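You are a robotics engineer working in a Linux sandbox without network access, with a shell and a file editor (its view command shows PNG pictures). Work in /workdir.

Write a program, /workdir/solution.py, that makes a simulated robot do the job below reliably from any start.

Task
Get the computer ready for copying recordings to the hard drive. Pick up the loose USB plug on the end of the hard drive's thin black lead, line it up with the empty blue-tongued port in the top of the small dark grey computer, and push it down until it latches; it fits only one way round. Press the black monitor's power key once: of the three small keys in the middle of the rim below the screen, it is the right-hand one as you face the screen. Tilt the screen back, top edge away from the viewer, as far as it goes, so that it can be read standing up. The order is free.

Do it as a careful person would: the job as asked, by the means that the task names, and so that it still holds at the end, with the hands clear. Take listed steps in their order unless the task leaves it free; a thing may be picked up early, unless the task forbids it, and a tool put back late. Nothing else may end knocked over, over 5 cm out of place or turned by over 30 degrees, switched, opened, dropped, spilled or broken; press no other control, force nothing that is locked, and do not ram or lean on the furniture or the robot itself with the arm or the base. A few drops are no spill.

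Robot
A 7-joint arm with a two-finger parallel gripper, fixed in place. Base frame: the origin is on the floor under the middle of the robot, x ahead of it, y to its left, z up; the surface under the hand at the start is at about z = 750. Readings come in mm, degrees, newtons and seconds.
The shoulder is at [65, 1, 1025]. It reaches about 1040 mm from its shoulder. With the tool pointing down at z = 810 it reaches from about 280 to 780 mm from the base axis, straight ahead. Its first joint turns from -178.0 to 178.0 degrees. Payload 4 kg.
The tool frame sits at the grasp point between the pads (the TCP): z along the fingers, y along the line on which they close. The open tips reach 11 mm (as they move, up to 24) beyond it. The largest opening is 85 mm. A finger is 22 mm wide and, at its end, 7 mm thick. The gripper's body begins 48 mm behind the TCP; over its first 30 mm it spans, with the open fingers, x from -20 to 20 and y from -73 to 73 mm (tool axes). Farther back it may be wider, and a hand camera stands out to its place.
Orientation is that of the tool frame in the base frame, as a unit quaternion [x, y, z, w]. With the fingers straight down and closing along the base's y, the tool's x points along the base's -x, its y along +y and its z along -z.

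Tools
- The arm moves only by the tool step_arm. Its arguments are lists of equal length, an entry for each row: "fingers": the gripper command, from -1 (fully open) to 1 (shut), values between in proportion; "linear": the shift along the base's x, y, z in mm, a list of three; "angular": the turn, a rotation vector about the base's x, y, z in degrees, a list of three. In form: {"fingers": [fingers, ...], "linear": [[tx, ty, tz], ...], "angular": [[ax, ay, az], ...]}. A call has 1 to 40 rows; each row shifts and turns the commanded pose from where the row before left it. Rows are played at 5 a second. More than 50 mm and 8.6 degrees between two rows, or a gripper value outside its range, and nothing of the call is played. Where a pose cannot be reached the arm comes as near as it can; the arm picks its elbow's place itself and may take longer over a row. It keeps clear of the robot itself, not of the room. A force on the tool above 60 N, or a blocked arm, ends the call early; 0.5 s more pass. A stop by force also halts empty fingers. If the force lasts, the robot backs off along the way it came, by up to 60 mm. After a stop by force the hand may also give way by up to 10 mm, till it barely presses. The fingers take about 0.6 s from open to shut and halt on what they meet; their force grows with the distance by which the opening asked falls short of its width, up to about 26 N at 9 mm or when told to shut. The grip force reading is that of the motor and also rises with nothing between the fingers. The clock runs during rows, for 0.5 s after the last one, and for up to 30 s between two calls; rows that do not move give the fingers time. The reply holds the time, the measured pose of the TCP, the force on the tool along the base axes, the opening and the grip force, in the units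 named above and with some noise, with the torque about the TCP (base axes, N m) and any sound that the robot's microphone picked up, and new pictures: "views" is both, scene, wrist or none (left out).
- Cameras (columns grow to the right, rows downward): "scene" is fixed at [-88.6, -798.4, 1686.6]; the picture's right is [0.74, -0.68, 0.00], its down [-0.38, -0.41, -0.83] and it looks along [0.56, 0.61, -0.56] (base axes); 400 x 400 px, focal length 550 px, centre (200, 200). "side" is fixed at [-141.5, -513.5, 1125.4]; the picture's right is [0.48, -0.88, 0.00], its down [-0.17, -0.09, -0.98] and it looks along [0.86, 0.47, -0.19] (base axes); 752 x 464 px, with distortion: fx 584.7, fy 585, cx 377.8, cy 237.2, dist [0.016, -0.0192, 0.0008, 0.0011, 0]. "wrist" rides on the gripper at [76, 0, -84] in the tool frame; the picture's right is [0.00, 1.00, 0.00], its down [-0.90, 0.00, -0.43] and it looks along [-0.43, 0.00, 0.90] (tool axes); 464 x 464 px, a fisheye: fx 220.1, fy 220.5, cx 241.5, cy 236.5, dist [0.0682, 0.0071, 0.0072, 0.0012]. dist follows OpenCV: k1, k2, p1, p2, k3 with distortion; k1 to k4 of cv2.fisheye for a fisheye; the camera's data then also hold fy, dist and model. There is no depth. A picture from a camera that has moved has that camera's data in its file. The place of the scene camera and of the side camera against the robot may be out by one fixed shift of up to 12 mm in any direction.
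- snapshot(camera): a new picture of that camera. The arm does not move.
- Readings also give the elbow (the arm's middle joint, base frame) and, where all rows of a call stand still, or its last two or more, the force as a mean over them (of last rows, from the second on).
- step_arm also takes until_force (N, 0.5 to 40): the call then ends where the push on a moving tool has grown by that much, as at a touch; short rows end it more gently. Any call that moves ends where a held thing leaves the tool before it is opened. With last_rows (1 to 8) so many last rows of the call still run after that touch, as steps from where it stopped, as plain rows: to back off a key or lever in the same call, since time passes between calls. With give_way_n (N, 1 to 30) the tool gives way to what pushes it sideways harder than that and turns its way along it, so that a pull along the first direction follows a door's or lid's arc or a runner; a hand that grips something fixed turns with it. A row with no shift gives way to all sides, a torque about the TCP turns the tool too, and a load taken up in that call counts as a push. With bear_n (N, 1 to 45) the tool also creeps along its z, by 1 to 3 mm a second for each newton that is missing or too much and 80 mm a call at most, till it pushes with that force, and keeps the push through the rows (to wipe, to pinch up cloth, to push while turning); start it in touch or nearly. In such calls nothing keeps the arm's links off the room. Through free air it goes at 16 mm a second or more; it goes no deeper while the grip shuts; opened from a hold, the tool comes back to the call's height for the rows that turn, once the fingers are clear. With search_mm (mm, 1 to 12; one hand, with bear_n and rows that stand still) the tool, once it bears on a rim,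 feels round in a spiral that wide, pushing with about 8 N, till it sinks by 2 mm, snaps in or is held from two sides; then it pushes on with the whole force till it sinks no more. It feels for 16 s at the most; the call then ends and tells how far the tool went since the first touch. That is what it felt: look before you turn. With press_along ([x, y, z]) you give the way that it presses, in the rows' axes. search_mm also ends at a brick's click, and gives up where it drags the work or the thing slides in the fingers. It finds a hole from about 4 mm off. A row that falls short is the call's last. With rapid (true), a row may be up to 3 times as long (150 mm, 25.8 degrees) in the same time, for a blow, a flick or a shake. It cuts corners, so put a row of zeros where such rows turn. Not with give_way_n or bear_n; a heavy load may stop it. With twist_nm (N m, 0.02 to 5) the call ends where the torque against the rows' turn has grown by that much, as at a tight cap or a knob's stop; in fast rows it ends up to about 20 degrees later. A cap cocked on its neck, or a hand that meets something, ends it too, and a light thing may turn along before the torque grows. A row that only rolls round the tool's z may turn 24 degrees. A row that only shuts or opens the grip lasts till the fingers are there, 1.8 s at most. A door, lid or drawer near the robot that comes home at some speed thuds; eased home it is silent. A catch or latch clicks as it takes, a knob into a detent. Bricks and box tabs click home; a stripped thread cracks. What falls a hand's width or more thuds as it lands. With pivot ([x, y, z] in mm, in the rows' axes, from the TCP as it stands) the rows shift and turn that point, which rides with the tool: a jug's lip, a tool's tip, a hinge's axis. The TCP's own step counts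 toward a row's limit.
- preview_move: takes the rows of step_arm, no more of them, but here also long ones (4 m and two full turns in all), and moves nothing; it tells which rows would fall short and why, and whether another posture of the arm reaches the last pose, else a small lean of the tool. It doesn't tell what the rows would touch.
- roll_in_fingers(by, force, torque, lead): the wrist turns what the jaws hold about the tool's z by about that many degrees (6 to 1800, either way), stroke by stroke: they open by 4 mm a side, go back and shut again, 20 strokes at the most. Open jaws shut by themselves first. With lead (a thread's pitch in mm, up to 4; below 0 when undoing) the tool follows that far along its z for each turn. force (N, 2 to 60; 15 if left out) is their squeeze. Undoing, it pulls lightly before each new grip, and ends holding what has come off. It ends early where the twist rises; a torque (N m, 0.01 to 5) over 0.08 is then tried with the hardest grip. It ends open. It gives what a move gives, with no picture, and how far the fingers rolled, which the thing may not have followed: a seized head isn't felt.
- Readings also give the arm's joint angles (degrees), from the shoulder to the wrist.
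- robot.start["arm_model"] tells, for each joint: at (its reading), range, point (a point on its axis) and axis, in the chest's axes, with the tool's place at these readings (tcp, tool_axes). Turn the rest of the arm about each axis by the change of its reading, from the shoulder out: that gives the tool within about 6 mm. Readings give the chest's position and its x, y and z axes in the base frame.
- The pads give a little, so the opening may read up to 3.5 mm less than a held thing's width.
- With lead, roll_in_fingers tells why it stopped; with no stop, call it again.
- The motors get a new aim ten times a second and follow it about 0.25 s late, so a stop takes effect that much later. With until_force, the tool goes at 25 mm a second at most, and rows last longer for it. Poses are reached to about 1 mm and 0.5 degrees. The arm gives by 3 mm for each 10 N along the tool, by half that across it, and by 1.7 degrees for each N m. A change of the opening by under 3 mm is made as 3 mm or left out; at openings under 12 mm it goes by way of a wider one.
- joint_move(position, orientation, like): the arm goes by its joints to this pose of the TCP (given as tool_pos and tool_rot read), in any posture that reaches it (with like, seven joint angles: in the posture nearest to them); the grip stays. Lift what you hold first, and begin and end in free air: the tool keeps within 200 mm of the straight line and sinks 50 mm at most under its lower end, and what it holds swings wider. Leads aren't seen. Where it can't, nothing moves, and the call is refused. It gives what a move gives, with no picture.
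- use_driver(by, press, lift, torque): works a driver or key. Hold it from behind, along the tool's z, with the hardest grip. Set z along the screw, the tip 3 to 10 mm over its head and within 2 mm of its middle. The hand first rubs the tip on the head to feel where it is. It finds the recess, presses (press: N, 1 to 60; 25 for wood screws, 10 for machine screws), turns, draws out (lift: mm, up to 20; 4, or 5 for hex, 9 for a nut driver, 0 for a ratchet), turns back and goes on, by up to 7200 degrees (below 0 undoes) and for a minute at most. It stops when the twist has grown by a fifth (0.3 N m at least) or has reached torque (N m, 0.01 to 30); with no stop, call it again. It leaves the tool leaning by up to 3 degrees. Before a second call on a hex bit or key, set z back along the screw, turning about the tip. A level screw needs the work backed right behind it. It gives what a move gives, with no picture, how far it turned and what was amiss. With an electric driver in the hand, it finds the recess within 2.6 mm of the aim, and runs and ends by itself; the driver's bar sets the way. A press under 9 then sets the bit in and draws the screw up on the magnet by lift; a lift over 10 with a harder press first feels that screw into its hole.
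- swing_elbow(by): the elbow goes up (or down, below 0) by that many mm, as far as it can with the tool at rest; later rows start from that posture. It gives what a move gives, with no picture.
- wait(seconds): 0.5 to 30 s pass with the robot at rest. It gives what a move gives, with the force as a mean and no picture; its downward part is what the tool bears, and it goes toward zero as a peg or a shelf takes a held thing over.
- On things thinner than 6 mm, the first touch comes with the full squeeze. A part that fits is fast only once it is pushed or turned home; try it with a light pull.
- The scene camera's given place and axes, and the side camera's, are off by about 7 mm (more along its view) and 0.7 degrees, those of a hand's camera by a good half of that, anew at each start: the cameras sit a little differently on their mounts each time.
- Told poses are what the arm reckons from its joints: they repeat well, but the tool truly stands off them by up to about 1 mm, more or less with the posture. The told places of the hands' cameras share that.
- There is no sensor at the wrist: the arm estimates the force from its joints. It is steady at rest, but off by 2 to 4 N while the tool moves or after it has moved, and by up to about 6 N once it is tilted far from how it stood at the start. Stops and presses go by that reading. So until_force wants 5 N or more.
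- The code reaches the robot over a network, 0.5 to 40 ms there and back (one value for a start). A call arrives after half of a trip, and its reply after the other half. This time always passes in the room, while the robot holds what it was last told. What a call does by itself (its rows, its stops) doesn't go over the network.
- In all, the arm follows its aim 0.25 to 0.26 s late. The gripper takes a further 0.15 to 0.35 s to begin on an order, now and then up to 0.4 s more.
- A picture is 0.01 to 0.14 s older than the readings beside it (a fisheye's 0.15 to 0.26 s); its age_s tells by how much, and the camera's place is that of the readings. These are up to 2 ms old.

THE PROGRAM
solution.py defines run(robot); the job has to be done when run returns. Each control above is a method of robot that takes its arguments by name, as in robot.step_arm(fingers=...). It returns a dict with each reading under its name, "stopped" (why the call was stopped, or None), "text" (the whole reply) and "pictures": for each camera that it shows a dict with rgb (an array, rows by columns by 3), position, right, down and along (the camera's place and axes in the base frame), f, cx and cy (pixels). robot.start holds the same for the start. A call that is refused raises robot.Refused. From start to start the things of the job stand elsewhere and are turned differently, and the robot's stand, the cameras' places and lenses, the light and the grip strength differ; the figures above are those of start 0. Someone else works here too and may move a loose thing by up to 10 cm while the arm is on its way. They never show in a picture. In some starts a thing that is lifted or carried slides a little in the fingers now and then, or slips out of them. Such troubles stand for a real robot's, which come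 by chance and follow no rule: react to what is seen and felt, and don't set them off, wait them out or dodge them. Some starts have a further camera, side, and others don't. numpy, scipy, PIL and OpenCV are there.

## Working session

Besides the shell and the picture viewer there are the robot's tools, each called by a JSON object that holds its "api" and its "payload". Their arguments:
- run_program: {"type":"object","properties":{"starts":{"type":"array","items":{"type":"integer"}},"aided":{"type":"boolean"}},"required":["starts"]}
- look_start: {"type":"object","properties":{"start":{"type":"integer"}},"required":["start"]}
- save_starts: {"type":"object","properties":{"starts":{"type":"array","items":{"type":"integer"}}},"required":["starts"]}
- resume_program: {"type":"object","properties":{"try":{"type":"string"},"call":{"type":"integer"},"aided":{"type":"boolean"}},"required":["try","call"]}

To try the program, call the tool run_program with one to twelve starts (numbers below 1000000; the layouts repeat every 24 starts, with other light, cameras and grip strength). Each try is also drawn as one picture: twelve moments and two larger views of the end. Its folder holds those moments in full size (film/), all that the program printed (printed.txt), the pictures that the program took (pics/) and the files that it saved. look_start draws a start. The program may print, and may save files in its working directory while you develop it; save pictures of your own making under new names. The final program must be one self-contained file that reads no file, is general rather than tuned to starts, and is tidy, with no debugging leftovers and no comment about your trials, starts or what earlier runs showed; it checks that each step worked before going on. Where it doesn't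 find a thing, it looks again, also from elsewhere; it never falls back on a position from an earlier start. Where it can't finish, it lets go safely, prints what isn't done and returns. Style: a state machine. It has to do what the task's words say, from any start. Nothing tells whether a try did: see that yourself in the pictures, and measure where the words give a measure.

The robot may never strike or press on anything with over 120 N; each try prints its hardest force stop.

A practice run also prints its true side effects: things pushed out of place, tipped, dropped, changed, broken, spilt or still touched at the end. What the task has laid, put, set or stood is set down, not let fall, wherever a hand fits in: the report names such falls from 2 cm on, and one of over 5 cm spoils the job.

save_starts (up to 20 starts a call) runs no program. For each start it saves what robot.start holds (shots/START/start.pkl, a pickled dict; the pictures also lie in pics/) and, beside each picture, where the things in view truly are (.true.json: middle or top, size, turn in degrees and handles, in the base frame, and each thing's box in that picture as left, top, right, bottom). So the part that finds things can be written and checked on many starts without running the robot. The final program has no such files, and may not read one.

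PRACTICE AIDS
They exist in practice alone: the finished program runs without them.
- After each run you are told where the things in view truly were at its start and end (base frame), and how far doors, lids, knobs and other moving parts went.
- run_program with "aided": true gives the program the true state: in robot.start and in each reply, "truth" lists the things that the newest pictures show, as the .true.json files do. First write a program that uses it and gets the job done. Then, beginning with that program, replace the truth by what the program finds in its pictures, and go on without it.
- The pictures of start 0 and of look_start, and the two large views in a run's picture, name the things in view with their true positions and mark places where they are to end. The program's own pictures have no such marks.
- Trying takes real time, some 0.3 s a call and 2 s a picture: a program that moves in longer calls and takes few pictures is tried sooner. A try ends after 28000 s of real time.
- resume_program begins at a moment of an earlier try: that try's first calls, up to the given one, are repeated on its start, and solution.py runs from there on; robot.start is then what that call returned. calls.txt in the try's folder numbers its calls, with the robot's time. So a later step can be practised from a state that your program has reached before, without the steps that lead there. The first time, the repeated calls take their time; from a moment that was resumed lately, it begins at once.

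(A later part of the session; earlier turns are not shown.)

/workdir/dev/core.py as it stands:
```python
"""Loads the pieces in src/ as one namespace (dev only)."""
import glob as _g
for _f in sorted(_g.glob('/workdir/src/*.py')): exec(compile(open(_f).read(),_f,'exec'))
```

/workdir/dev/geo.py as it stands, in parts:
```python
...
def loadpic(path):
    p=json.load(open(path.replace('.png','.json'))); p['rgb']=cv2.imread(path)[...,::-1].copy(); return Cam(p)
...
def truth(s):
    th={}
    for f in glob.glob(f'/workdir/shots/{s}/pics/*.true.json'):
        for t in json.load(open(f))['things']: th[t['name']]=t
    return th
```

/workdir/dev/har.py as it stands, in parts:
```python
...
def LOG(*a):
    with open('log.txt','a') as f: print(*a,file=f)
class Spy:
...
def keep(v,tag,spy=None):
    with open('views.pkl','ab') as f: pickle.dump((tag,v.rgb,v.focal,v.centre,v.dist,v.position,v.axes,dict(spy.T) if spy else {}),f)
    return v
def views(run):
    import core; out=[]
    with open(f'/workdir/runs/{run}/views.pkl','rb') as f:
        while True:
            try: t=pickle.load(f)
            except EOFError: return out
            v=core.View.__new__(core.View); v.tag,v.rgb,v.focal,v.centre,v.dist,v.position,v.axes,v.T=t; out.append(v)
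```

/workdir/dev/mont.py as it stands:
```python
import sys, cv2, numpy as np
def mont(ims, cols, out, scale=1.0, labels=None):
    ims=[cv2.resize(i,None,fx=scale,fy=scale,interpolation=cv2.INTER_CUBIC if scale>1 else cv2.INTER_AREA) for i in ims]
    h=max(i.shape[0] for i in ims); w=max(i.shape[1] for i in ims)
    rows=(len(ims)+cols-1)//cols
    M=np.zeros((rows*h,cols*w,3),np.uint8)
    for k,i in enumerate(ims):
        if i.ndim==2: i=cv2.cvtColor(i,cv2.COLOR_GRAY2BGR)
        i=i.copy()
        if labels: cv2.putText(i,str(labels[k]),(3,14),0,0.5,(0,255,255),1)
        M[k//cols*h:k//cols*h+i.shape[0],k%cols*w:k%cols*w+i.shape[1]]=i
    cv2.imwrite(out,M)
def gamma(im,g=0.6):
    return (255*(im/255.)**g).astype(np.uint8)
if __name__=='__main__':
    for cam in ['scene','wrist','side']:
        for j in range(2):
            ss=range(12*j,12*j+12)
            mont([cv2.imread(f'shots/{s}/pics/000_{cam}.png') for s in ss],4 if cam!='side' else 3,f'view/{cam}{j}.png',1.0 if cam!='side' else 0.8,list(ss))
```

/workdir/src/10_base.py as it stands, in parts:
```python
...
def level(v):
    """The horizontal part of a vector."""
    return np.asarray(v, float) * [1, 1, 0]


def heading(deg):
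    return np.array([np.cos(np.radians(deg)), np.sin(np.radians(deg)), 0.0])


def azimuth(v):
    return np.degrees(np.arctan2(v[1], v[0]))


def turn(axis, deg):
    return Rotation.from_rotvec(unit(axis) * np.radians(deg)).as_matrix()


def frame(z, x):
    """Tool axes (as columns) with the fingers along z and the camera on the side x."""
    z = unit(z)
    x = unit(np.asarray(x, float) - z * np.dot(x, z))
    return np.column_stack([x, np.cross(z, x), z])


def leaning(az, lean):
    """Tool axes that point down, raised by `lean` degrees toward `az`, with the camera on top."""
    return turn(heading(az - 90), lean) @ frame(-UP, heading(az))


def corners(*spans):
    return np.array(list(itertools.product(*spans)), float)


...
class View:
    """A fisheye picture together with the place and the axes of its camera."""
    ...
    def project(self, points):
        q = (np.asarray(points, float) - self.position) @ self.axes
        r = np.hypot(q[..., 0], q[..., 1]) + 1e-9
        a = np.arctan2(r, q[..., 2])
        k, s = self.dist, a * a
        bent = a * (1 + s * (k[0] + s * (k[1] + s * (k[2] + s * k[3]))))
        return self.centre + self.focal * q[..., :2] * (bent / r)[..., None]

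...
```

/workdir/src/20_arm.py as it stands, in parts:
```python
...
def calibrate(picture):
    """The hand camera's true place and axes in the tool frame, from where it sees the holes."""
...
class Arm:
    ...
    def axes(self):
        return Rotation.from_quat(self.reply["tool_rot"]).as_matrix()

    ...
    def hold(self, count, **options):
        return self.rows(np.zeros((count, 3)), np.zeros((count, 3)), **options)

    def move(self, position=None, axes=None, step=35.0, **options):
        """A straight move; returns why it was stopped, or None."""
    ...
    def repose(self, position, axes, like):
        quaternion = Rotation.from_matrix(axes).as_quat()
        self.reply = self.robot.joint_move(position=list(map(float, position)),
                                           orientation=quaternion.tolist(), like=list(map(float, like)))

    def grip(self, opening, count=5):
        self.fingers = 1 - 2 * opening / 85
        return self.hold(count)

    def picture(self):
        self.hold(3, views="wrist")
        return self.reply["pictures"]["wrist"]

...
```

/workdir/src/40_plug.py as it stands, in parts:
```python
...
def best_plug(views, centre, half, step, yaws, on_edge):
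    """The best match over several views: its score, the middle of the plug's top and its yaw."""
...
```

```bash
cd /workdir && cat > dev/vm.py <<'E'
import sys; sys.path.insert(0,'/workdir/dev')
from har import *; from mont import *
# vm.py run first last cols scale [crop x0 x1 y0 y1]
vs=views(sys.argv[1])[int(sys.argv[2]):int(sys.argv[3])]
c=[int(x) for x in sys.argv[6:10]] or [0,464,0,464]
mont([gamma(v.rgb[c[2]:c[3],c[0]:c[1],::-1],.65) for v in vs],int(sys.argv[4]),'/workdir/view/a.png',float(sys.argv[5]),[v.tag for v in vs])
E
grep -v PIC runs/008_start0/log.txt | cut -c1-200; tail -12 runs/008_start17/log.txt | cut -c1-200; python dev/vm.py 008_start0 2 14 4 0.8
```

```text
1 step_ 0.9 [375.6, -25.3, 1240.5] F [1.3, -0.6, -0.5] o 85.2 0.1 q [110, -25, 72, 69, 27, 116, 152]   
[ 78.7465002    0.91621021 -90.32287093]
3 joint 18.7 [380.0, -60.2, 1240.2] F [-0.5, 0.6, -0.1] o 85.2 0.0 q [-2, 4, 10, 67, 0, 110, -164]   
4 step_ 21.0 [399.7, -100.0, 949.9] F [0.3, -2.3, -0.8] o 85.2 0.0 q [-12, 13, 6, 111, -2, 56, -156]   
5 step_ 22.1 [399.2, -99.7, 950.4] F [-0.3, -3.5, -1.6] o 35.7 0.1 q [-11, 12, 6, 112, -2, 56, -156]   
6 step_ 23.6 [443.0, -159.8, 829.8] F [-0.5, -0.1, -0.1] o 35.7 0.1 q [-19, 31, 6, 110, -5, 39, -147]   
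    TRUTH [442.0, -159.0, 757.0] [750.0, 765.0] None None
    FIND 1.9 [ 439.5 -160.   765. ] 182 True
    FIND 1.05 [ 442. -158.  758.] 178 False
8 step_ 26.8 [442.2, -159.0, 776.6] F [-1.9, -1.2, 0.2] o 35.7 0.0 q [-19, 38, 5, 112, -7, 31, -146]   
9 step_ 28.7 [442.2, -158.9, 776.7] F [-1.3, -0.7, -0.2] o 8.1 25.7 q [-19, 38, 5, 112, -7, 31, -146]   
    TRUTH [442.0, -158.0, 758.0] [750.0, 765.0] None None
11 step_ 30.9 [442.5, -159.5, 800.6] F [0.3, 0.8, -1.0] o 8.1 25.7 q [-18, 35, 7, 112, -6, 34, -147]   
12 step_ 35.6 [419.1, 142.0, 800.2] F [-0.5, -1.1, -0.2] o 8.1 25.8 q [65, 50, 68, 119, -59, 56, -174]   
    TRUTH [417.0, 142.0, 781.0] [773.0, 789.0] [690.0, -25.0, 758.0] -90.0
14 step_ 38.3 [420.3, 138.7, 777.8] F [-1.9, -0.1, -1.4] o 8.1 26.3 q [62, 52, 65, 119, -63, 54, -171]   
15 step_ 40.4 [419.9, 138.9, 777.8] F [-1.8, -0.4, -1.4] o 30.3 0.0 q [62, 52, 65, 119, -63, 54, -171]   
16 step_ 42.3 [419.5, 139.0, 837.9] F [-0.2, 1.3, -1.7] o 30.3 0.0 q [68, 50, 77, 117, -56, 64, -174]   
    TRUTH [418.0, 142.0, 757.0] [750.0, 765.0] [690.0, -25.0, 758.0] -90.0
    FIND 1.34 [416.9 143.3 765. ] 106 True
    FIND 1.16 [416.9 142.6 758. ] 110 False
19 step_ 44.7 [417.1, 144.0, 880.1] F [0.1, 0.1, 0.3] o 30.3 0.0 q [73, 52, 88, 114, -54, 74, -174]   
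20 step_ 48.2 [417.2, 143.9, 879.7] F [-0.1, 0.0, -0.2] o 30.0 0.1 q [67, 36, 68, 114, -40, 58, -100]   
    TRUTH [418.0, 142.0, 757.0] [750.0, 765.0] [690.0, -25.0, 758.0] -90.0
22 step_ 52.8 [417.3, 143.0, 879.7] F [1.4, -1.0, -1.5] o 30.0 0.2 q [53, 27, 43, 113, -24, 49, -28]   
    TRUTH [418.0, 142.0, 757.0] [750.0, 765.0] [690.0, -25.0, 758.0] -90.0
    FIND 1.43 [420.4 142.4 765. ] 110 True
    FIND 1.16 [417.9 143.6 758. ] 112 False
24 step_ 55.6 [417.3, 143.2, 879.8] F [1.4, -1.5, -1.3] o 35.1 0.0 q [53, 27, 43, 113, -24, 49, -28]   
25 step_ 57.7 [431.7, 112.5, 825.0] F [0.4, -0.7, -1.7] o 35.1 0.0 q [26, 38, 38, 113, -51, 60, -26]   
    TRUTH [418.0, 142.0, 757.0] [750.0, 765.0] [690.0, -25.0, 758.0] -90.0
    FIND 1.89 [421.1 139.  765. ] 106 True
    FIND 1.1 [420.4 148.1 758. ] 104 False
27 step_ 61.1 [426.1, 125.5, 778.1] F [-1.2, -0.8, 0.2] o 35.1 0.0 q [26, 44, 34, 116, -58, 54, -21]   
28 step_ 63.0 [426.2, 125.4, 778.2] F [0.1, -0.5, 0.8] o 8.1 25.9 q [25, 44, 34, 115, -57, 54, -21]   
    TRUTH [419.0, 143.0, 758.0] [750.0, 765.0] [690.0, -25.0, 758.0] -90.0
TIP [-26.01006077  -0.04119448  32.9010976 ]
30 step_ 65.8 [426.3, 125.2, 858.0] F [-0.2, 0.2, -1.9] o 8.1 25.8 q [30, 34, 40, 112, -48, 62, -32]   
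    TRUTH [419.0, 143.0, 837.0] [829.0, 844.0] [690.0, -25.0, 758.0] -90.0
32 step_ 70.4 [463.6, 113.5, 899.6] F [0.3, -1.3, -1.0] o 8.1 25.7 q [30, 41, 26, 83, -13, 82, 13]   
33 step_ 74.3 [617.8, 157.7, 959.9] F [0.0, 0.3, 0.3] o 8.1 25.7 q [1, 34, -19, 135, -7, -56, 13]   
    TRUTH [637.0, 164.0, 941.0] [917.0, 964.0] [690.0, -25.0, 758.0] -90.0
35 step_ 80.0 [893.7, 243.6, 941.0] F [-1.0, 0.3, -0.4] o 8.1 25.9 q [26, 60, -2, 66, -74, -35, 59]   
    TRUTH [911.0, 242.0, 921.0] [897.0, 945.0] [727.0, 14.0, 758.0] -139.0
38 step_ 82.7 [894.0, 243.1, 923.6] F [-1.7, 0.4, 5.0] o 8.1 25.8 q [26, 61, -2, 66, -72, -35, 55]   
    TRUTH [911.0, 242.0, 903.0] [879.0, 926.0] [727.0, 14.0, 758.0] -139.0
40 step_ 86.7 [894.5, 243.0, 923.1] F [-0.1, 0.5, 1.8] o 8.1 26.3 q [26, 61, -2, 66, -72, -35, 55] stopped in row 12: the force on the tool changed by as much as was asked; the commanded pose now lies
    TRUTH [912.0, 241.0, 902.0] [878.0, 926.0] [727.0, 14.0, 758.0] -139.0
42 step_ 105.0 [893.3, 245.2, 921.8] F [0.7, -6.6, 8.1] o 8.4 25.2 q [28, 63, -1, 64, -76, -38, 58]  ['the tool went since the first touch: [-1.5, 2.3, -1.4]'] 
    TRUTH [910.0, 242.0, 903.0] [879.0, 927.0] [727.0, 14.0, 758.0] -139.0
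tip [-0.29839851  0.88606424  5.75379733]
12 step_ 22.4 [420.2, 139.2, 800.4] F [-0.4, -1.8, 1.7] o 8.1 44.1 q [64, 50, 68, 118, -58, 56, -174]   
13 step_ 23.5 [420.0, 139.3, 800.6] F [-0.1, -2.3, 1.8] o 8.1 44.2 q [64, 50, 68, 118, -58, 56, -174]   PIC
    TRUTH [420.0, 138.0, 783.0] [775.0, 790.0] [690.0, -25.0, 758.0] -90.0
14 step_ 25.6 [418.7, 137.3, 800.8] F [-1.0, -1.3, 1.8] o 8.1 43.8 q [68, 102, 115, 90, -65, 117, -175]  ['out of reach, approached as far as the arm can: row 7 (row 7: joint 6, 7 at its end (1 is at 
15 step_ 26.5 [418.5, 136.1, 798.4] F [-0.3, -0.8, 2.5] o 8.1 43.6 q [68, 102, 115, 90, -65, 117, -176]  ['out of reach, approached as far as the arm can: row 2 (row 2: joint 6, 7 at its end (1 is at 
16 step_ 27.6 [418.6, 136.2, 798.5] F [-0.3, -0.7, 2.4] o 8.1 43.5 q [68, 102, 115, 90, -65, 117, -176]   PIC
    TRUTH [414.0, 127.0, 784.0] [776.0, 793.0] [690.0, -25.0, 758.0] -90.0
18 step_ 29.0 [418.4, 136.0, 802.7] F [-0.6, -0.9, 0.5] o 21.9 0.1 q [68, 102, 115, 90, -64, 117, -175]   
19 step_ 30.2 [418.4, 136.0, 802.5] F [-0.7, -0.8, 0.5] o 21.9 0.1 q [68, 102, 115, 90, -64, 117, -175]   
20 step_ 31.3 [418.4, 136.0, 802.6] F [-0.7, -0.8, 0.5] o 21.9 0.0 q [68, 102, 115, 90, -64, 117, -175]   PIC
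    TRUTH [411.0, 134.0, 757.0] [750.0, 765.0] [690.0, -25.0, 758.0] -90.0
22 step_ 32.3 [420.8, 140.7, 810.8] F [-0.2, -1.0, -0.6] o 21.9 0.1 q [68, 101, 116, 89, -64, 118, -175]  ['out of reach, approached as far as the arm can: row 2 (row 2: joint 6, 7 at its end (1 is at
```

View /workdir/view/a.png

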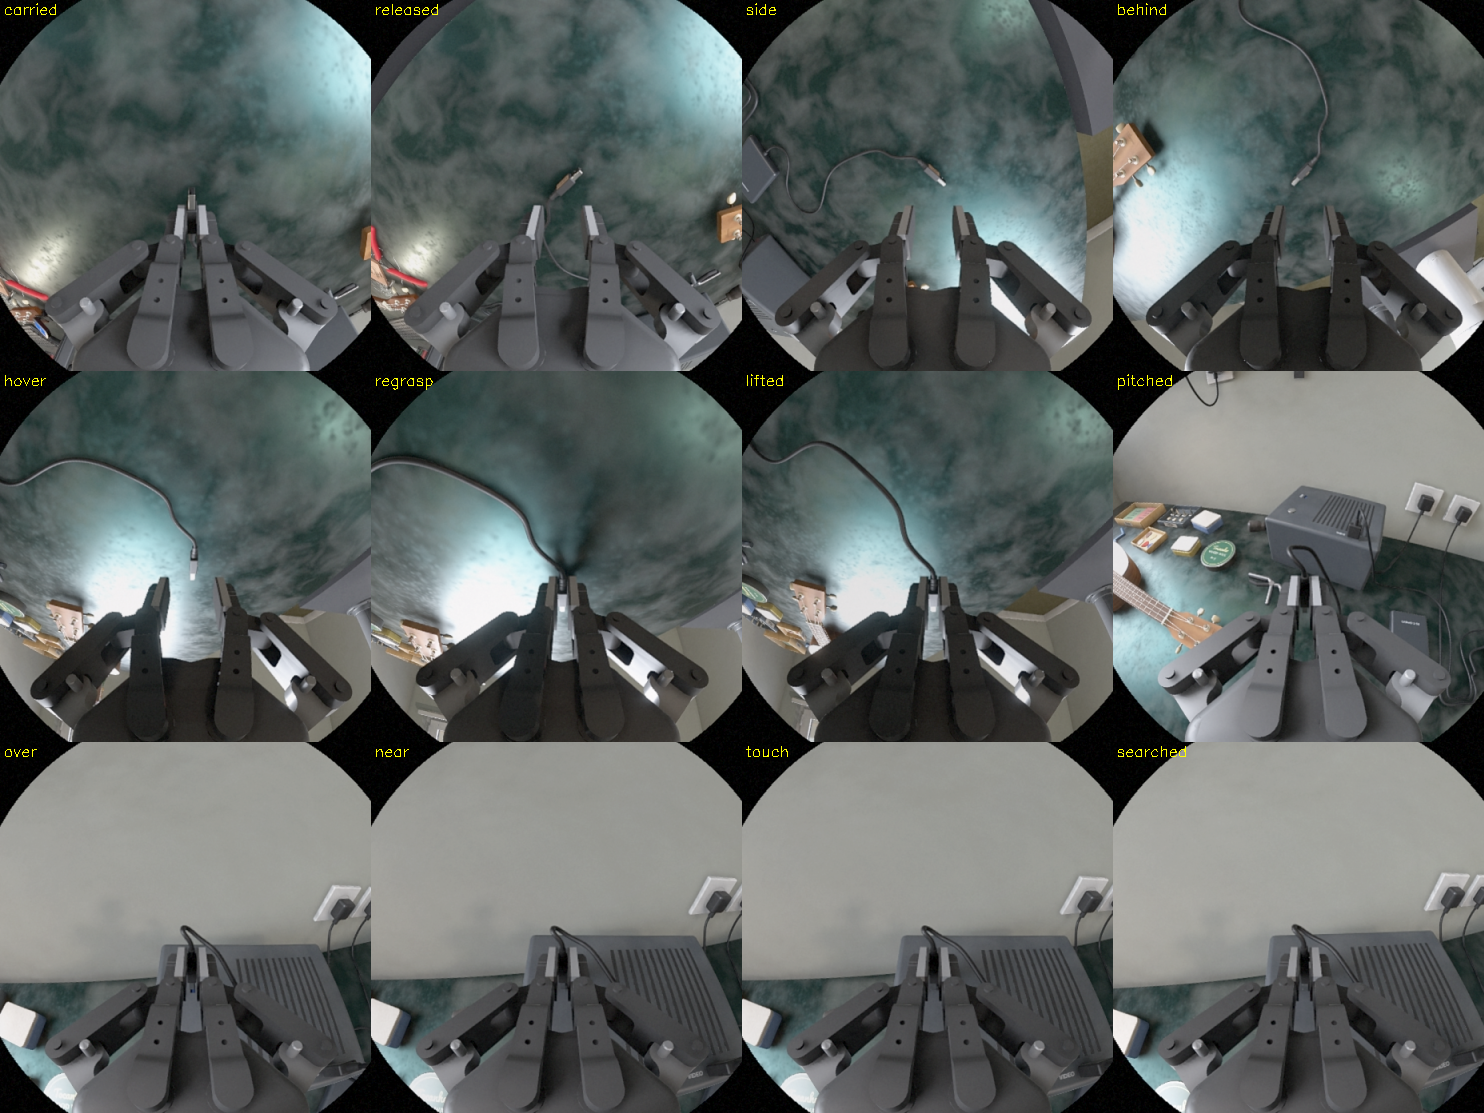

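```bash
cd /workdir && cat > /tmp/a.py <<'E'
import sys; sys.path.insert(0,'/workdir/dev')
from har import *; from ov import *
vs={v.tag:v for v in views('008_start0')}
def raw(v,mid,yaw,c,h=45,k=5):
    im=cv2.resize(gamma(v.rgb[c[1]-h:c[1]+h,c[0]-h:c[0]+h,::-1],.6),None,fx=k,fy=k,interpolation=cv2.INTER_CUBIC)
    A=np.array([heading(yaw),heading(yaw+90),UP]); tip=np.array(mid)+23*A[0]
    for span,w,t in [((-12,0),6,2.25),((-33,-12),7.5,4),((-46,-33),.1,.1)]:
        P=tip+corners(span,(-t,t),(-w,w))@A
        for p,top in zip((v.project(P)-c+h+.5)*k-.5,P[:,2]>tip[2]): cv2.circle(im,tuple(int(x) for x in p.round()),2,(0,255,255) if top else (0,0,255),-1)
    return im
ims=[]
for n,P,y in [('first',(442,-159,757.5),184),('released',(418,142,757.5),107),('side',(418,142,757.5),107),('behind',(418,142,757.5),107),('hover',(418,142,757.5),107),('regrasp',(419,143,757.5),106)]:
    v=vs[n]; ims.append(raw(v,P,y,v.project(np.array(P)).astype(int))); print(n,(v.position-P).round())
mont(ims,3,'view/a.png')
E
python /tmp/a.py
```

```text
first [-78.  -7. 162.]
released [-66.  37. 171.]
side [-40. -66. 213.]
behind [ 66. -40. 213.]
hover [  49. -130.  121.]
regrasp [  43. -118.   75.]
```

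View /workdir/view/a.png

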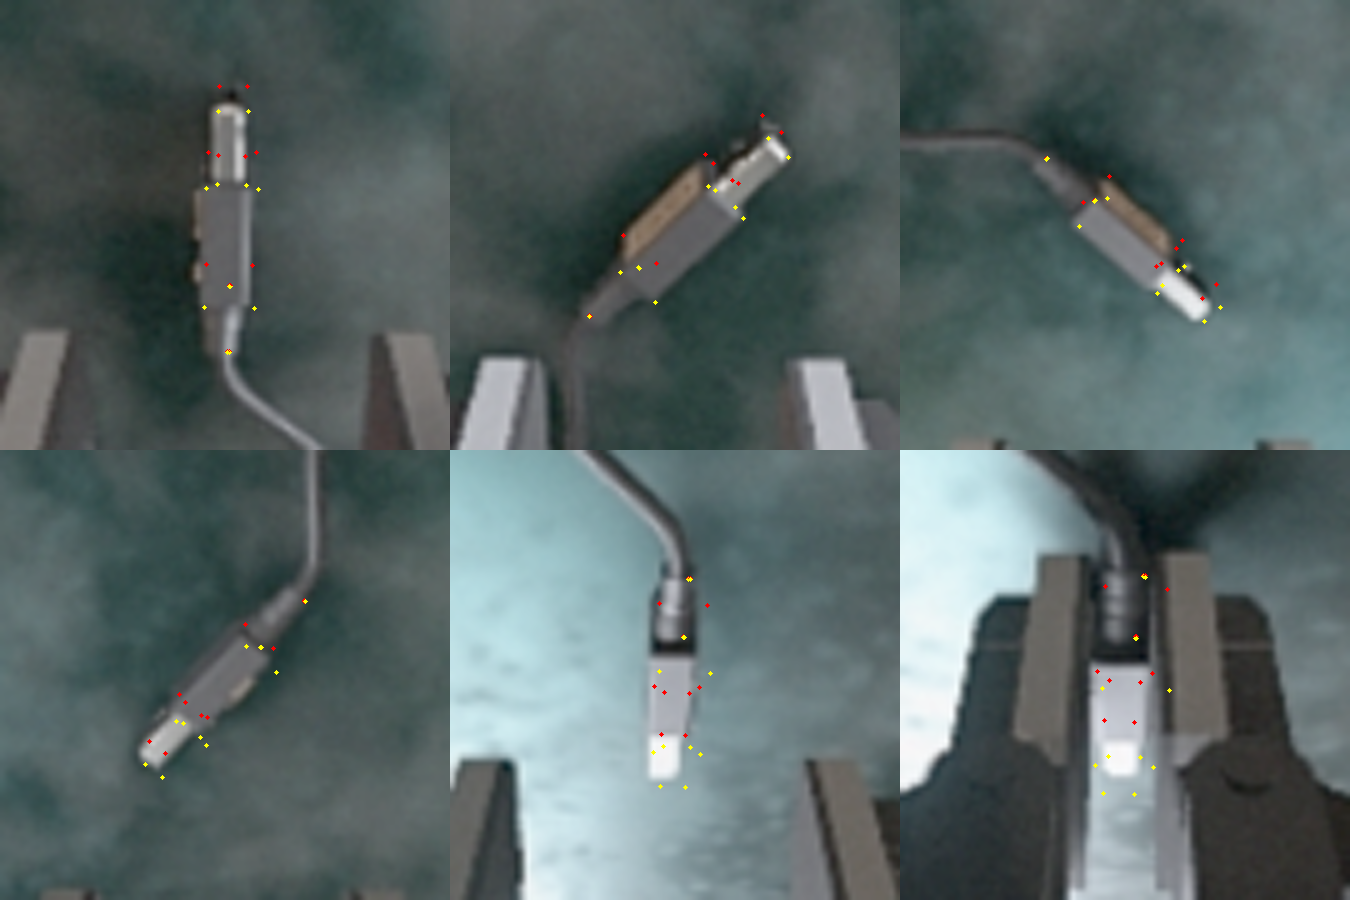

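```bash
cd /workdir && cat > /tmp/a.py <<'E'
import sys,re; sys.path.insert(0,'/workdir/dev')
from har import *; from ov import *
import geo,glob
vs={v.tag:v for v in views('008_start0')}
mp,mA=calibrate(geo.loadpic('runs/008_start0/pics/002_wrist.png').p if 0 else geo.loadpic(sorted(glob.glob('runs/008_start0/pics/*wrist.png'))[1]).p); print(mp,np.degrees(Rotation.from_matrix(mA@MOUNT_AXES.T).as_rotvec()))
def raw(v,c,h=50,k=7):
    im=cv2.resize(gamma(v.rgb[c[1]-h:c[1]+h,c[0]-h:c[0]+h,::-1],.5),None,fx=k,fy=k,interpolation=cv2.INTER_CUBIC)
    w=View.__new__(View); w.__dict__.update(v.__dict__); w.position,w.axes=mp,mA
    def dots(P,col):
        for p in (w.project(P)-c+h+.5)*k-.5: cv2.circle(im,tuple(int(x) for x in p.round()),2,col,-1)
    dots(corners((-11,11),(-4.05,4.05,11,-11),(24.5,)),(0,255,0)); dots(corners((11,),(-4.05,4.05),(-10,-13)),(255,255,0))
    b=np.radians(68); t=np.array([-np.sin(b),0,np.cos(b)]); u=np.array([-np.cos(b),0,-np.sin(b)]); tip=np.array([-26,0,32.9])+7*t
    for span,ww,tt in [((-12,0),6,2.25),((-33,-12),7.5,4),((-46,-33),.1,.1)]:
        dots(tip+corners(span,(-tt,tt),(ww,))@np.array([t,[0,1,0],u]),(0,255,255)); dots(tip+corners(span,(-tt,tt),(-ww,))@np.array([t,[0,1,0],u]),(0,0,255))
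    return im
mont([raw(vs[n],np.array([241,285])) for n in('lifted','over')],2,'view/a.png')
E
python /tmp/a.py
```

```text
[ 78.7465002    0.91621021 -90.32287093] [ 0.0536604   0.00596315 -0.05620277]
```

View /workdir/view/a.png

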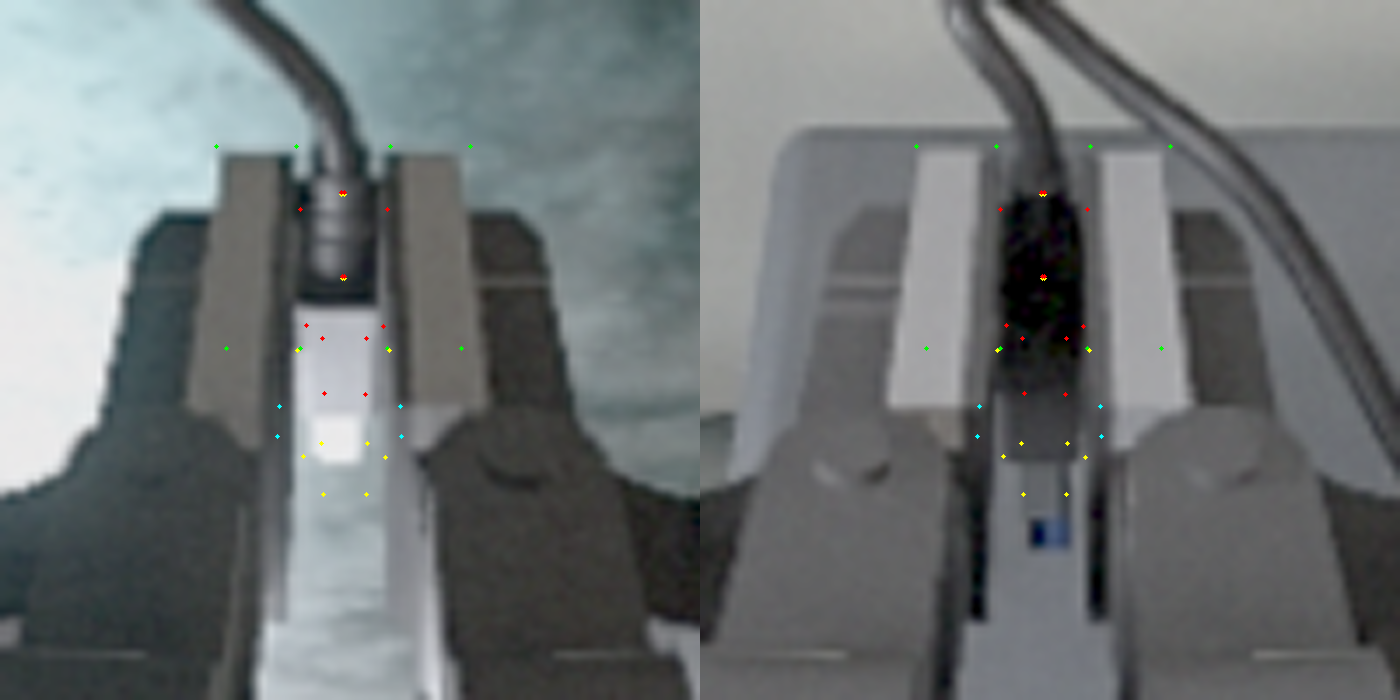

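```bash
cd /workdir && python - <<'E'
import sys,glob; sys.path.insert(0,'dev')
from mont import *
f=sorted(glob.glob('runs/008_start0/pics/*side.png')); print(f)
ims=[gamma(cv2.imread(x)[150:400,130:420],.7) for x in f[-2:]]
mont(ims,2,'view/a.png',2.4)
E
grep -A1 -E '^(14|15) ' runs/008_start17/log.txt | cut -c100-600;  grep -E '^40 ' runs/008_start0/log.txt | cut -c100-600; ls runs/008_start0/film
```

```text
['runs/008_start0/pics/000_side.png', 'runs/008_start0/pics/023_side.png', 'runs/008_start0/pics/048_side.png', 'runs/008_start0/pics/057_side.png']
175]  ['out of reach, approached as far as the arm can: row 7 (row 7: joint 6, 7 at its end (1 is at the shoulder); short by 1.0 mm and 5.0 degrees)'] 
176]  ['out of reach, approached as far as the arm can: row 2 (row 2: joint 6, 7 at its end (1 is at the shoulder); short by 4.0 mm and 1.0 degrees)'] 
176]   PIC
stopped in row 12: the force on the tool changed by as much as was asked; the commanded pose now lies on the row's line, as far along as the tool got ["stopped in row 12: the force on the tool changed by as much as was asked; the commanded pose now lies on the row's line, as far along as the tool got"] 
00_0s.png
01_19s.png
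02_30s.png
03_36s.png
04_42s.png
05_48s.png
06_61s.png
07_67s.png
08_74s.png
09_80s.png
10_105s.png
11_106s.png
```

View /workdir/view/a.png

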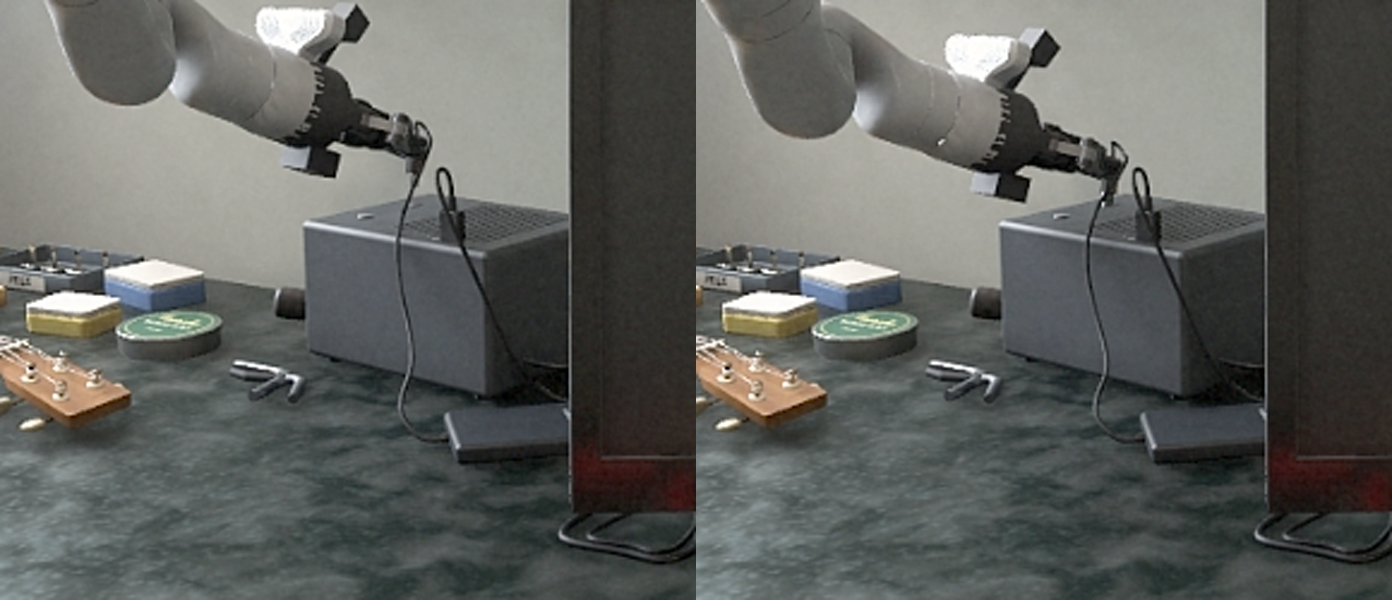

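```bash
cd /workdir && cp solution.py dev/exp008.py && cat > solution.py <<'E'
import sys; sys.path.insert(0,'/workdir/dev')
from har import *
from core import *
import geo
def run(robot):
    robot=Spy(robot); a=Arm(robot); T=robot.T; a.fingers=1
    def tr(): LOG('    TRUTH',T['hard drive plug']['centre'],T['hard drive plug']['foot_top_z'],T.get('external hard drive',{}).get('centre'),T.get('external hard drive',{}).get('yaw'), (a.axes.T@(T['hard drive plug']['centre']-a.position)).round(1))
    def look(tag): a.hold(2,views='scene'); tr()
    cc=geo.truth(0)['small computer']; c=np.array(cc['centre'])
    ex=heading(cc['yaw']); ey=heading(cc['yaw']+90); port=c+65*UP-27.2*ex-69.5*ey; h=-ex
    Ri=leaning(azimuth(h),68); b=np.radians(68); t=np.array([-np.sin(b),0,np.cos(b)])
    TIP=np.array([-26,0,32.9])+5.5*t
    look('0')
    p1=port+15*UP-Ri@TIP; p0=a.position
    for f in (.5,.65,.8,.9,1):
        a.go(p0+f*(p1-p0),Ri,10); look(str(f)); 
        if f in(.65,.9): robot.snapshot(camera='side')
    a.hold(3,views='wrist'); robot.snapshot(camera='side')
    a.move(port-12*UP-Ri@TIP,Ri,1,until_force=8); look('touch')
    a.hold(10,bear_n=20,search_mm=4,press_along=[0,0,-1]); look('searched'); a.hold(3,views='wrist'); robot.snapshot(camera='side'); LOG('tip',a.position+a.axes@TIP-port)
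E
```

```text
(no output)
```

{"api": "resume_program", "payload": {"try": "008_start0", "call": 35, "aided": true}}

```text
start 0: the program ran to its end; ended at 115 s after 21 calls; force stops 0; side effects: usb plug is still touched; picture: runs/009_start0/film.png
truly, at the start (base frame, mm): hard drive plug middle [442.0, -159.0, 757.0], turned 33.0 degrees; small computer middle [878.0, 175.0, 815.0], turned 172.0 degrees; monitor power key middle [621.0, -348.0, 820.0], slid to -0.0 (shut 0.0, open 1.0); monitor screen middle [636.0, -334.0, 962.0], turned to 0.0 degrees (shut -15.0, open 4.0)
truly, at the end (base frame, mm): hard drive plug middle [910.0, 242.0, 903.0], turned 169.0 degrees; small computer middle [878.0, 175.0, 815.0], turned 172.0 degrees; monitor power key middle [621.0, -348.0, 820.0], slid to -0.0 (shut 0.0, open 1.0); monitor screen middle [636.0, -334.0, 962.0], turned to 0.0 degrees (shut -15.0, open 4.0); hard drive lead middle [795.0, 166.0, 854.0]; video plug middle [799.0, 125.0, 895.0], turned 172.0 degrees; stubby screwdriver middle [925.0, 370.0, 766.0], turned -65.0 degrees; ukulele capo middle [732.0, 292.0, 755.0], turned -90.0 degrees; capo lever middle [739.0, 265.0, 755.0], turned to 0.0 degrees (shut 0.0, open -24.0); wax tin lid middle [785.0, 435.0, 768.0], turned -90.0 degrees; wax tin middle [785.0, 435.0, 760.0], turned -90.0 degrees; computer cord middle [913.0, -10.0, 796.0]; external hard drive middle [727.0, 14.0, 758.0], turned -139.0 degrees; computer plug middle [1018.0, -60.0, 880.0], turned -90.0 degrees; wiping sponge middle [900.0, 570.0, 766.0]; shelf light cord middle [925.0, 500.0, 1179.0]
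truly, parts that move: monitor power key slides from 0 (shut) to 1 (open) mm: -0 at the start, -0 to -0 on the way, -0 at the end; monitor screen turns from -15 (shut) to 4 (open) degrees: 0 at the start, 0 to 0 on the way, 0 at the end; pliers handle turns from 0 (shut) to 62 (open) degrees: -0 at the start, -0 to -0 on the way, -0 at the end; tuner display turns from -150 (shut) to 150 (open) degrees: -0 at the start, -0 to -0 on the way, -0 at the end; tuner power button slides from 0 (shut) to 1 (open) mm: -0 at the start, -0 to -0 on the way, -0 at the end; mahogany ukulele c string tuning peg turns from 0 (shut) to 360 (open) degrees: -0 at the start, -0 to -0 on the way, -0 at the end; mahogany ukulele g string tuning peg turns from 0 (shut) to 360 (open) degrees: -0 at the start, -0 to -0 on the way, -0 at the end; monitor dimmer key slides from 0 (shut) to 1 (open) mm: -0 at the start, -0 to -0 on the way, -0 at the end
```

```bash
cd /workdir && sed -n 33,38p runs/008_start0/calls.txt; grep -v PIC runs/009_start0/log.txt | cut -c1-200
```

```text
33 74.3 s step_arm
34 75.4 s step_arm
35 80.0 s step_arm
36 81.1 s step_arm
37 81.2 s snapshot
38 82.7 s step_arm
    TRUTH [911.0, 242.0, 921.0] [897.0, 945.0] [727.0, 14.0, 758.0] -139.0 [-12.9  -1.1  23.4]
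2 step_ 81.7 [893.9, 243.4, 939.8] F [-0.5, 1.0, 0.2] o 8.1 25.9 q [26, 60, -2, 66, -74, -35, 59]   
    TRUTH [911.0, 242.0, 919.0] [895.0, 943.0] [727.0, 14.0, 758.0] -139.0 [-12.8  -1.1  23.8]
4 step_ 83.3 [894.7, 242.4, 938.5] F [-0.7, 1.2, 0.2] o 8.1 25.1 q [26, 60, -2, 66, -74, -34, 58]   
    TRUTH [912.0, 241.0, 917.0] [894.0, 941.0] [727.0, 14.0, 758.0] -139.0 [-13.3  -0.9  24.3]
7 step_ 84.9 [893.7, 243.3, 937.6] F [0.2, 0.2, -0.4] o 8.1 25.9 q [26, 60, -2, 66, -74, -34, 58]   
    TRUTH [911.0, 242.0, 917.0] [893.0, 940.0] [727.0, 14.0, 758.0] -139.0 [-12.6  -1.   23.8]
9 step_ 86.6 [894.4, 242.6, 937.7] F [0.1, 0.4, -1.2] o 8.1 26.2 q [26, 60, -2, 66, -73, -35, 57]   
    TRUTH [912.0, 241.0, 916.0] [893.0, 940.0] [727.0, 14.0, 758.0] -139.0 [-13.3  -0.9  24.4]
12 step_ 88.2 [893.4, 243.4, 937.4] F [1.1, -0.2, -1.7] o 8.1 25.8 q [26, 60, -2, 66, -75, -34, 59]   
    TRUTH [911.0, 242.0, 916.0] [893.0, 940.0] [727.0, 14.0, 758.0] -139.0 [-13.3  -1.2  24.4]
16 step_ 94.8 [893.5, 243.3, 924.4] F [0.0, 1.3, 0.8] o 8.1 25.6 q [26, 61, -2, 66, -72, -35, 55] stopped in row 20: the force on the tool changed by as much as was asked; the commanded pose now lies 
    TRUTH [911.0, 242.0, 904.0] [880.0, 928.0] [727.0, 14.0, 758.0] -139.0 [-12.4  -1.1  23.8]
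18 step_ 112.8 [892.5, 245.7, 921.6] F [-1.0, -5.5, 8.6] o 8.1 25.7 q [29, 64, 0, 64, -75, -40, 56]  ['the tool went since the first touch: [-0.8, 2.3, -2.9]'] 
    TRUTH [910.0, 242.0, 903.0] [879.0, 927.0] [727.0, 14.0, 758.0] -139.0 [-11.7  -0.3  23. ]
tip [0.20151744 0.119961   0.69023265]
```

{"api": "resume_program", "payload": {"try": "008_start0", "call": 34, "aided": true}}

```text
start 0: the program ran to its end; ended at 116 s after 21 calls; force stops 0; side effects: usb plug is still touched; picture: runs/010_start0/film.png
truly, at the start (base frame, mm): hard drive plug middle [442.0, -159.0, 757.0], turned 33.0 degrees; small computer middle [878.0, 175.0, 815.0], turned 172.0 degrees; monitor power key middle [621.0, -348.0, 820.0], slid to -0.0 (shut 0.0, open 1.0); monitor screen middle [636.0, -334.0, 962.0], turned to 0.0 degrees (shut -15.0, open 4.0)
truly, at the end (base frame, mm): hard drive plug middle [909.0, 242.0, 903.0], turned 167.0 degrees; small computer middle [878.0, 175.0, 815.0], turned 172.0 degrees; monitor power key middle [621.0, -348.0, 820.0], slid to -0.0 (shut 0.0, open 1.0); monitor screen middle [636.0, -334.0, 962.0], turned to 0.0 degrees (shut -15.0, open 4.0); hard drive lead middle [791.0, 159.0, 856.0]; video plug middle [799.0, 125.0, 895.0], turned 172.0 degrees; stubby screwdriver middle [925.0, 370.0, 766.0], turned -65.0 degrees; ukulele capo middle [732.0, 292.0, 755.0], turned -90.0 degrees; capo lever middle [739.0, 265.0, 755.0], turned to 0.0 degrees (shut 0.0, open -24.0); wax tin lid middle [785.0, 435.0, 768.0], turned -90.0 degrees; wax tin middle [785.0, 435.0, 760.0], turned -90.0 degrees; computer cord middle [913.0, -10.0, 796.0]; computer plug middle [1018.0, -60.0, 880.0], turned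 -90.0 degrees; external hard drive middle [725.0, 9.0, 758.0], turned -134.0 degrees; wiping sponge middle [900.0, 570.0, 766.0]; shelf light cord middle [925.0, 500.0, 1179.0]
truly, parts that move: monitor power key slides from 0 (shut) to 1 (open) mm: -0 at the start, -0 to -0 on the way, -0 at the end; monitor screen turns from -15 (shut) to 4 (open) degrees: 0 at the start, 0 to 0 on the way, 0 at the end; pliers handle turns from 0 (shut) to 62 (open) degrees: -0 at the start, -0 to -0 on the way, -0 at the end; tuner display turns from -150 (shut) to 150 (open) degrees: -0 at the start, -0 to -0 on the way, -0 at the end; tuner power button slides from 0 (shut) to 1 (open) mm: -0 at the start, -0 to -0 on the way, -0 at the end; mahogany ukulele c string tuning peg turns from 0 (shut) to 360 (open) degrees: -0 at the start, -0 to -0 on the way, -0 at the end; mahogany ukulele g string tuning peg turns from 0 (shut) to 360 (open) degrees: -0 at the start, -0 to -0 on the way, -0 at the end; monitor dimmer key slides from 0 (shut) to 1 (open) mm: -0 at the start, -0 to -0 on the way, -0 at the end
```

```bash
cd /workdir && grep -v PIC runs/010_start0/log.txt | cut -c1-200
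```

```text
    TRUTH [637.0, 164.0, 941.0] [917.0, 964.0] [690.0, -25.0, 758.0] -90.0 [-10.   -1.1  25.7]
2 step_ 79.8 [755.8, 199.8, 947.6] F [-0.9, -0.3, 0.3] o 8.1 25.5 q [24, 46, -9, 100, -56, -48, 35]   
    TRUTH [776.0, 198.0, 929.0] [905.0, 952.0] [690.0, -25.0, 758.0] -90.0 [-9.9 -1.1 25.9]
4 step_ 82.3 [797.3, 213.0, 944.7] F [0.3, 0.0, 0.7] o 8.1 26.0 q [24, 50, -9, 91, -58, -45, 41]   
    TRUTH [817.0, 211.0, 926.0] [902.0, 949.0] [693.0, -21.0, 758.0] -94.0 [-10.1  -1.   25.6]
7 step_ 84.7 [838.8, 225.7, 940.9] F [-1.8, -0.9, -1.1] o 8.1 26.1 q [24, 54, -8, 81, -63, -41, 46]   
    TRUTH [857.0, 224.0, 921.0] [897.0, 945.0] [707.0, -6.0, 758.0] -113.0 [-12.1  -0.7  24.8]
9 step_ 86.8 [866.6, 234.6, 938.8] F [-1.8, -0.3, -1.7] o 8.1 26.3 q [24, 57, -7, 74, -68, -39, 53]   
    TRUTH [885.0, 233.0, 919.0] [895.0, 942.0] [716.0, 2.0, 758.0] -123.0 [-11.6  -1.2  24.5]
12 step_ 88.8 [893.9, 242.5, 937.2] F [-0.6, 0.2, -0.6] o 8.1 25.8 q [24, 60, -7, 66, -71, -37, 58]   
    TRUTH [912.0, 241.0, 917.0] [893.0, 941.0] [716.0, 2.0, 758.0] -123.0 [-11.8  -0.6  24.2]
16 step_ 96.2 [893.6, 242.9, 922.7] F [-0.5, 0.4, 0.6] o 8.1 26.0 q [24, 61, -6, 66, -70, -37, 57] stopped in row 24: the force on the tool changed by as much as was asked; the commanded pose now lies
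    TRUTH [912.0, 241.0, 902.0] [879.0, 926.0] [725.0, 9.0, 758.0] -134.0 [-12.3  -0.7  24.9]
18 step_ 114.2 [891.0, 245.3, 921.0] F [2.1, -2.1, 5.7] o 8.4 26.0 q [27, 63, -6, 63, -76, -42, 60]  ['the tool went since the first touch: [-2.5, 2.3, -1.6]'] 
    TRUTH [909.0, 242.0, 903.0] [879.0, 927.0] [725.0, 9.0, 758.0] -134.0 [-10.3  -0.7  23.5]
tip [-2.61625076  0.55577516 -0.55251191]
```

```bash
cd /workdir
cat > solution.py <<'E'
import sys; sys.path.insert(0,'/workdir/dev')
from har import *
from core import *
def run(robot):
    robot=Spy(robot); a=Arm(robot); T=robot.T
    def tr(): LOG('    TRUTH',T['hard drive plug']['centre'],T['hard drive plug']['foot_top_z'],T.get('external hard drive',{}).get('centre'),(a.axes.T@(T['hard drive plug']['centre']-a.position)).round(1))
    def look(tag): v=keep(a.look(),tag,robot); tr(); return v
    def find(vs,c):
        r=[]
        for e in(True,False):
            s,m,y=best_plug(vs,c,40,1.0,np.arange(0,360,10),e); s,m,y=best_plug(vs,m,3,.5,y+np.arange(-10,11,2),e); r.append((s,m,y,e)); LOG('    FIND',round(s,2),m.round(1),y,e)
        return max(r,key=lambda x:x[0])
    pl=np.array(T['hard drive plug']['centre']); cc=T['small computer']; c=np.array(cc['centre'])
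    ex=heading(cc['yaw']); ey=heading(cc['yaw']+90); port=c+65*UP-27.2*ex-69.5*ey
    h=max([-ex,ey],key=lambda v:v@port); flat=h@ey>.5
    p=a.position; p[2]=1240; a.go(p); a.mount=calibrate(a.picture()); LOG(a.mount[0])
    t=heading(185); R=leaning(5,35)
    a.repose([380,0,1240],leaning(0,0),[0,0,0,80,0,90,0])
    a.go(np.array([380,-60,950]),leaning(5,20)); a.grip(35,1)
    G=level(pl)+4*t+751.2*UP-R@[-11,0,24.5]
    a.go(G-50*R[:,2],R); find([look('first')],pl)
    a.go(G,R,10); a.grip(0); look('held')
    a.go(G+25*UP,R,8)
    S=np.array([420,140,0.]); y2=140 if flat else 110; t2=heading(y2); R2=leaning(y2+180,35)
    a.go(S+800*UP,R2,15); look('carried')
    if flat:
        R2=turn(t2,45)@R2
        a.go(S+800*UP,R2); a.move(S+760*UP,R2,3,until_force=6); look('rolled'); robot.snapshot(camera='side')
        a.fingers=1-2*20/85; a.move(a.position+5*UP,None,1.5); a.hold(3); look('opened'); robot.snapshot(camera='side')
    else:
        a.go(S+(G[2]+.5)*UP,R2,5); a.grip(30)
    a.go(a.position-50*R2[:,2],None,10); s,m,y,e=find([look('released')],S); robot.snapshot(camera='side')
    R=frame(-UP,-t2); a.go(level(m)+835*UP-R[:,0]*76,R)
    s,m,y,e=find([look('above')],m)
    if flat and e: return
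    b=np.radians(80 if flat else 68); t=heading(y); z=np.cos(b)*t-np.sin(b)*UP; R=frame(z,-UP)
    tip=level(m)+PLUG_MIDDLE*t; G=tip-(14+22*np.sin(b))*t+751.2*UP-R@[11,0,24.5]
    a.grip(35,1); a.go(G-50*z,R); find([look('hover')],m)
    a.go(G,R,8); a.grip(0); look('regrasp')
    TIP=a.axes.T@(tip+(754 if flat else 757.5)*UP-a.position); LOG('TIP',TIP)
    a.go(a.position+80*UP,None,15); look('lifted')
    az=azimuth(port-[60,0,0]); bb=np.degrees(b)
    a.go(np.array([60,0,900])+420*heading(az),leaning(az,bb-90),20)
    a.go(np.array([60,0,950])+580*heading(az),leaning(az,bb),20); look('pitched')
    Ri=leaning(azimuth(h),bb)
    a.go(port+20*UP-Ri@TIP,Ri,10); look('over'); robot.snapshot(camera='side')
    a.move(port-12*UP-Ri@TIP,Ri,1,until_force=8); look('touch')
    a.hold(10,bear_n=20,search_mm=4,press_along=[0,0,-1]); look('searched'); robot.snapshot(camera='side'); LOG('tip',a.position+a.axes@TIP-port)
E
```

```text
(no output)
```

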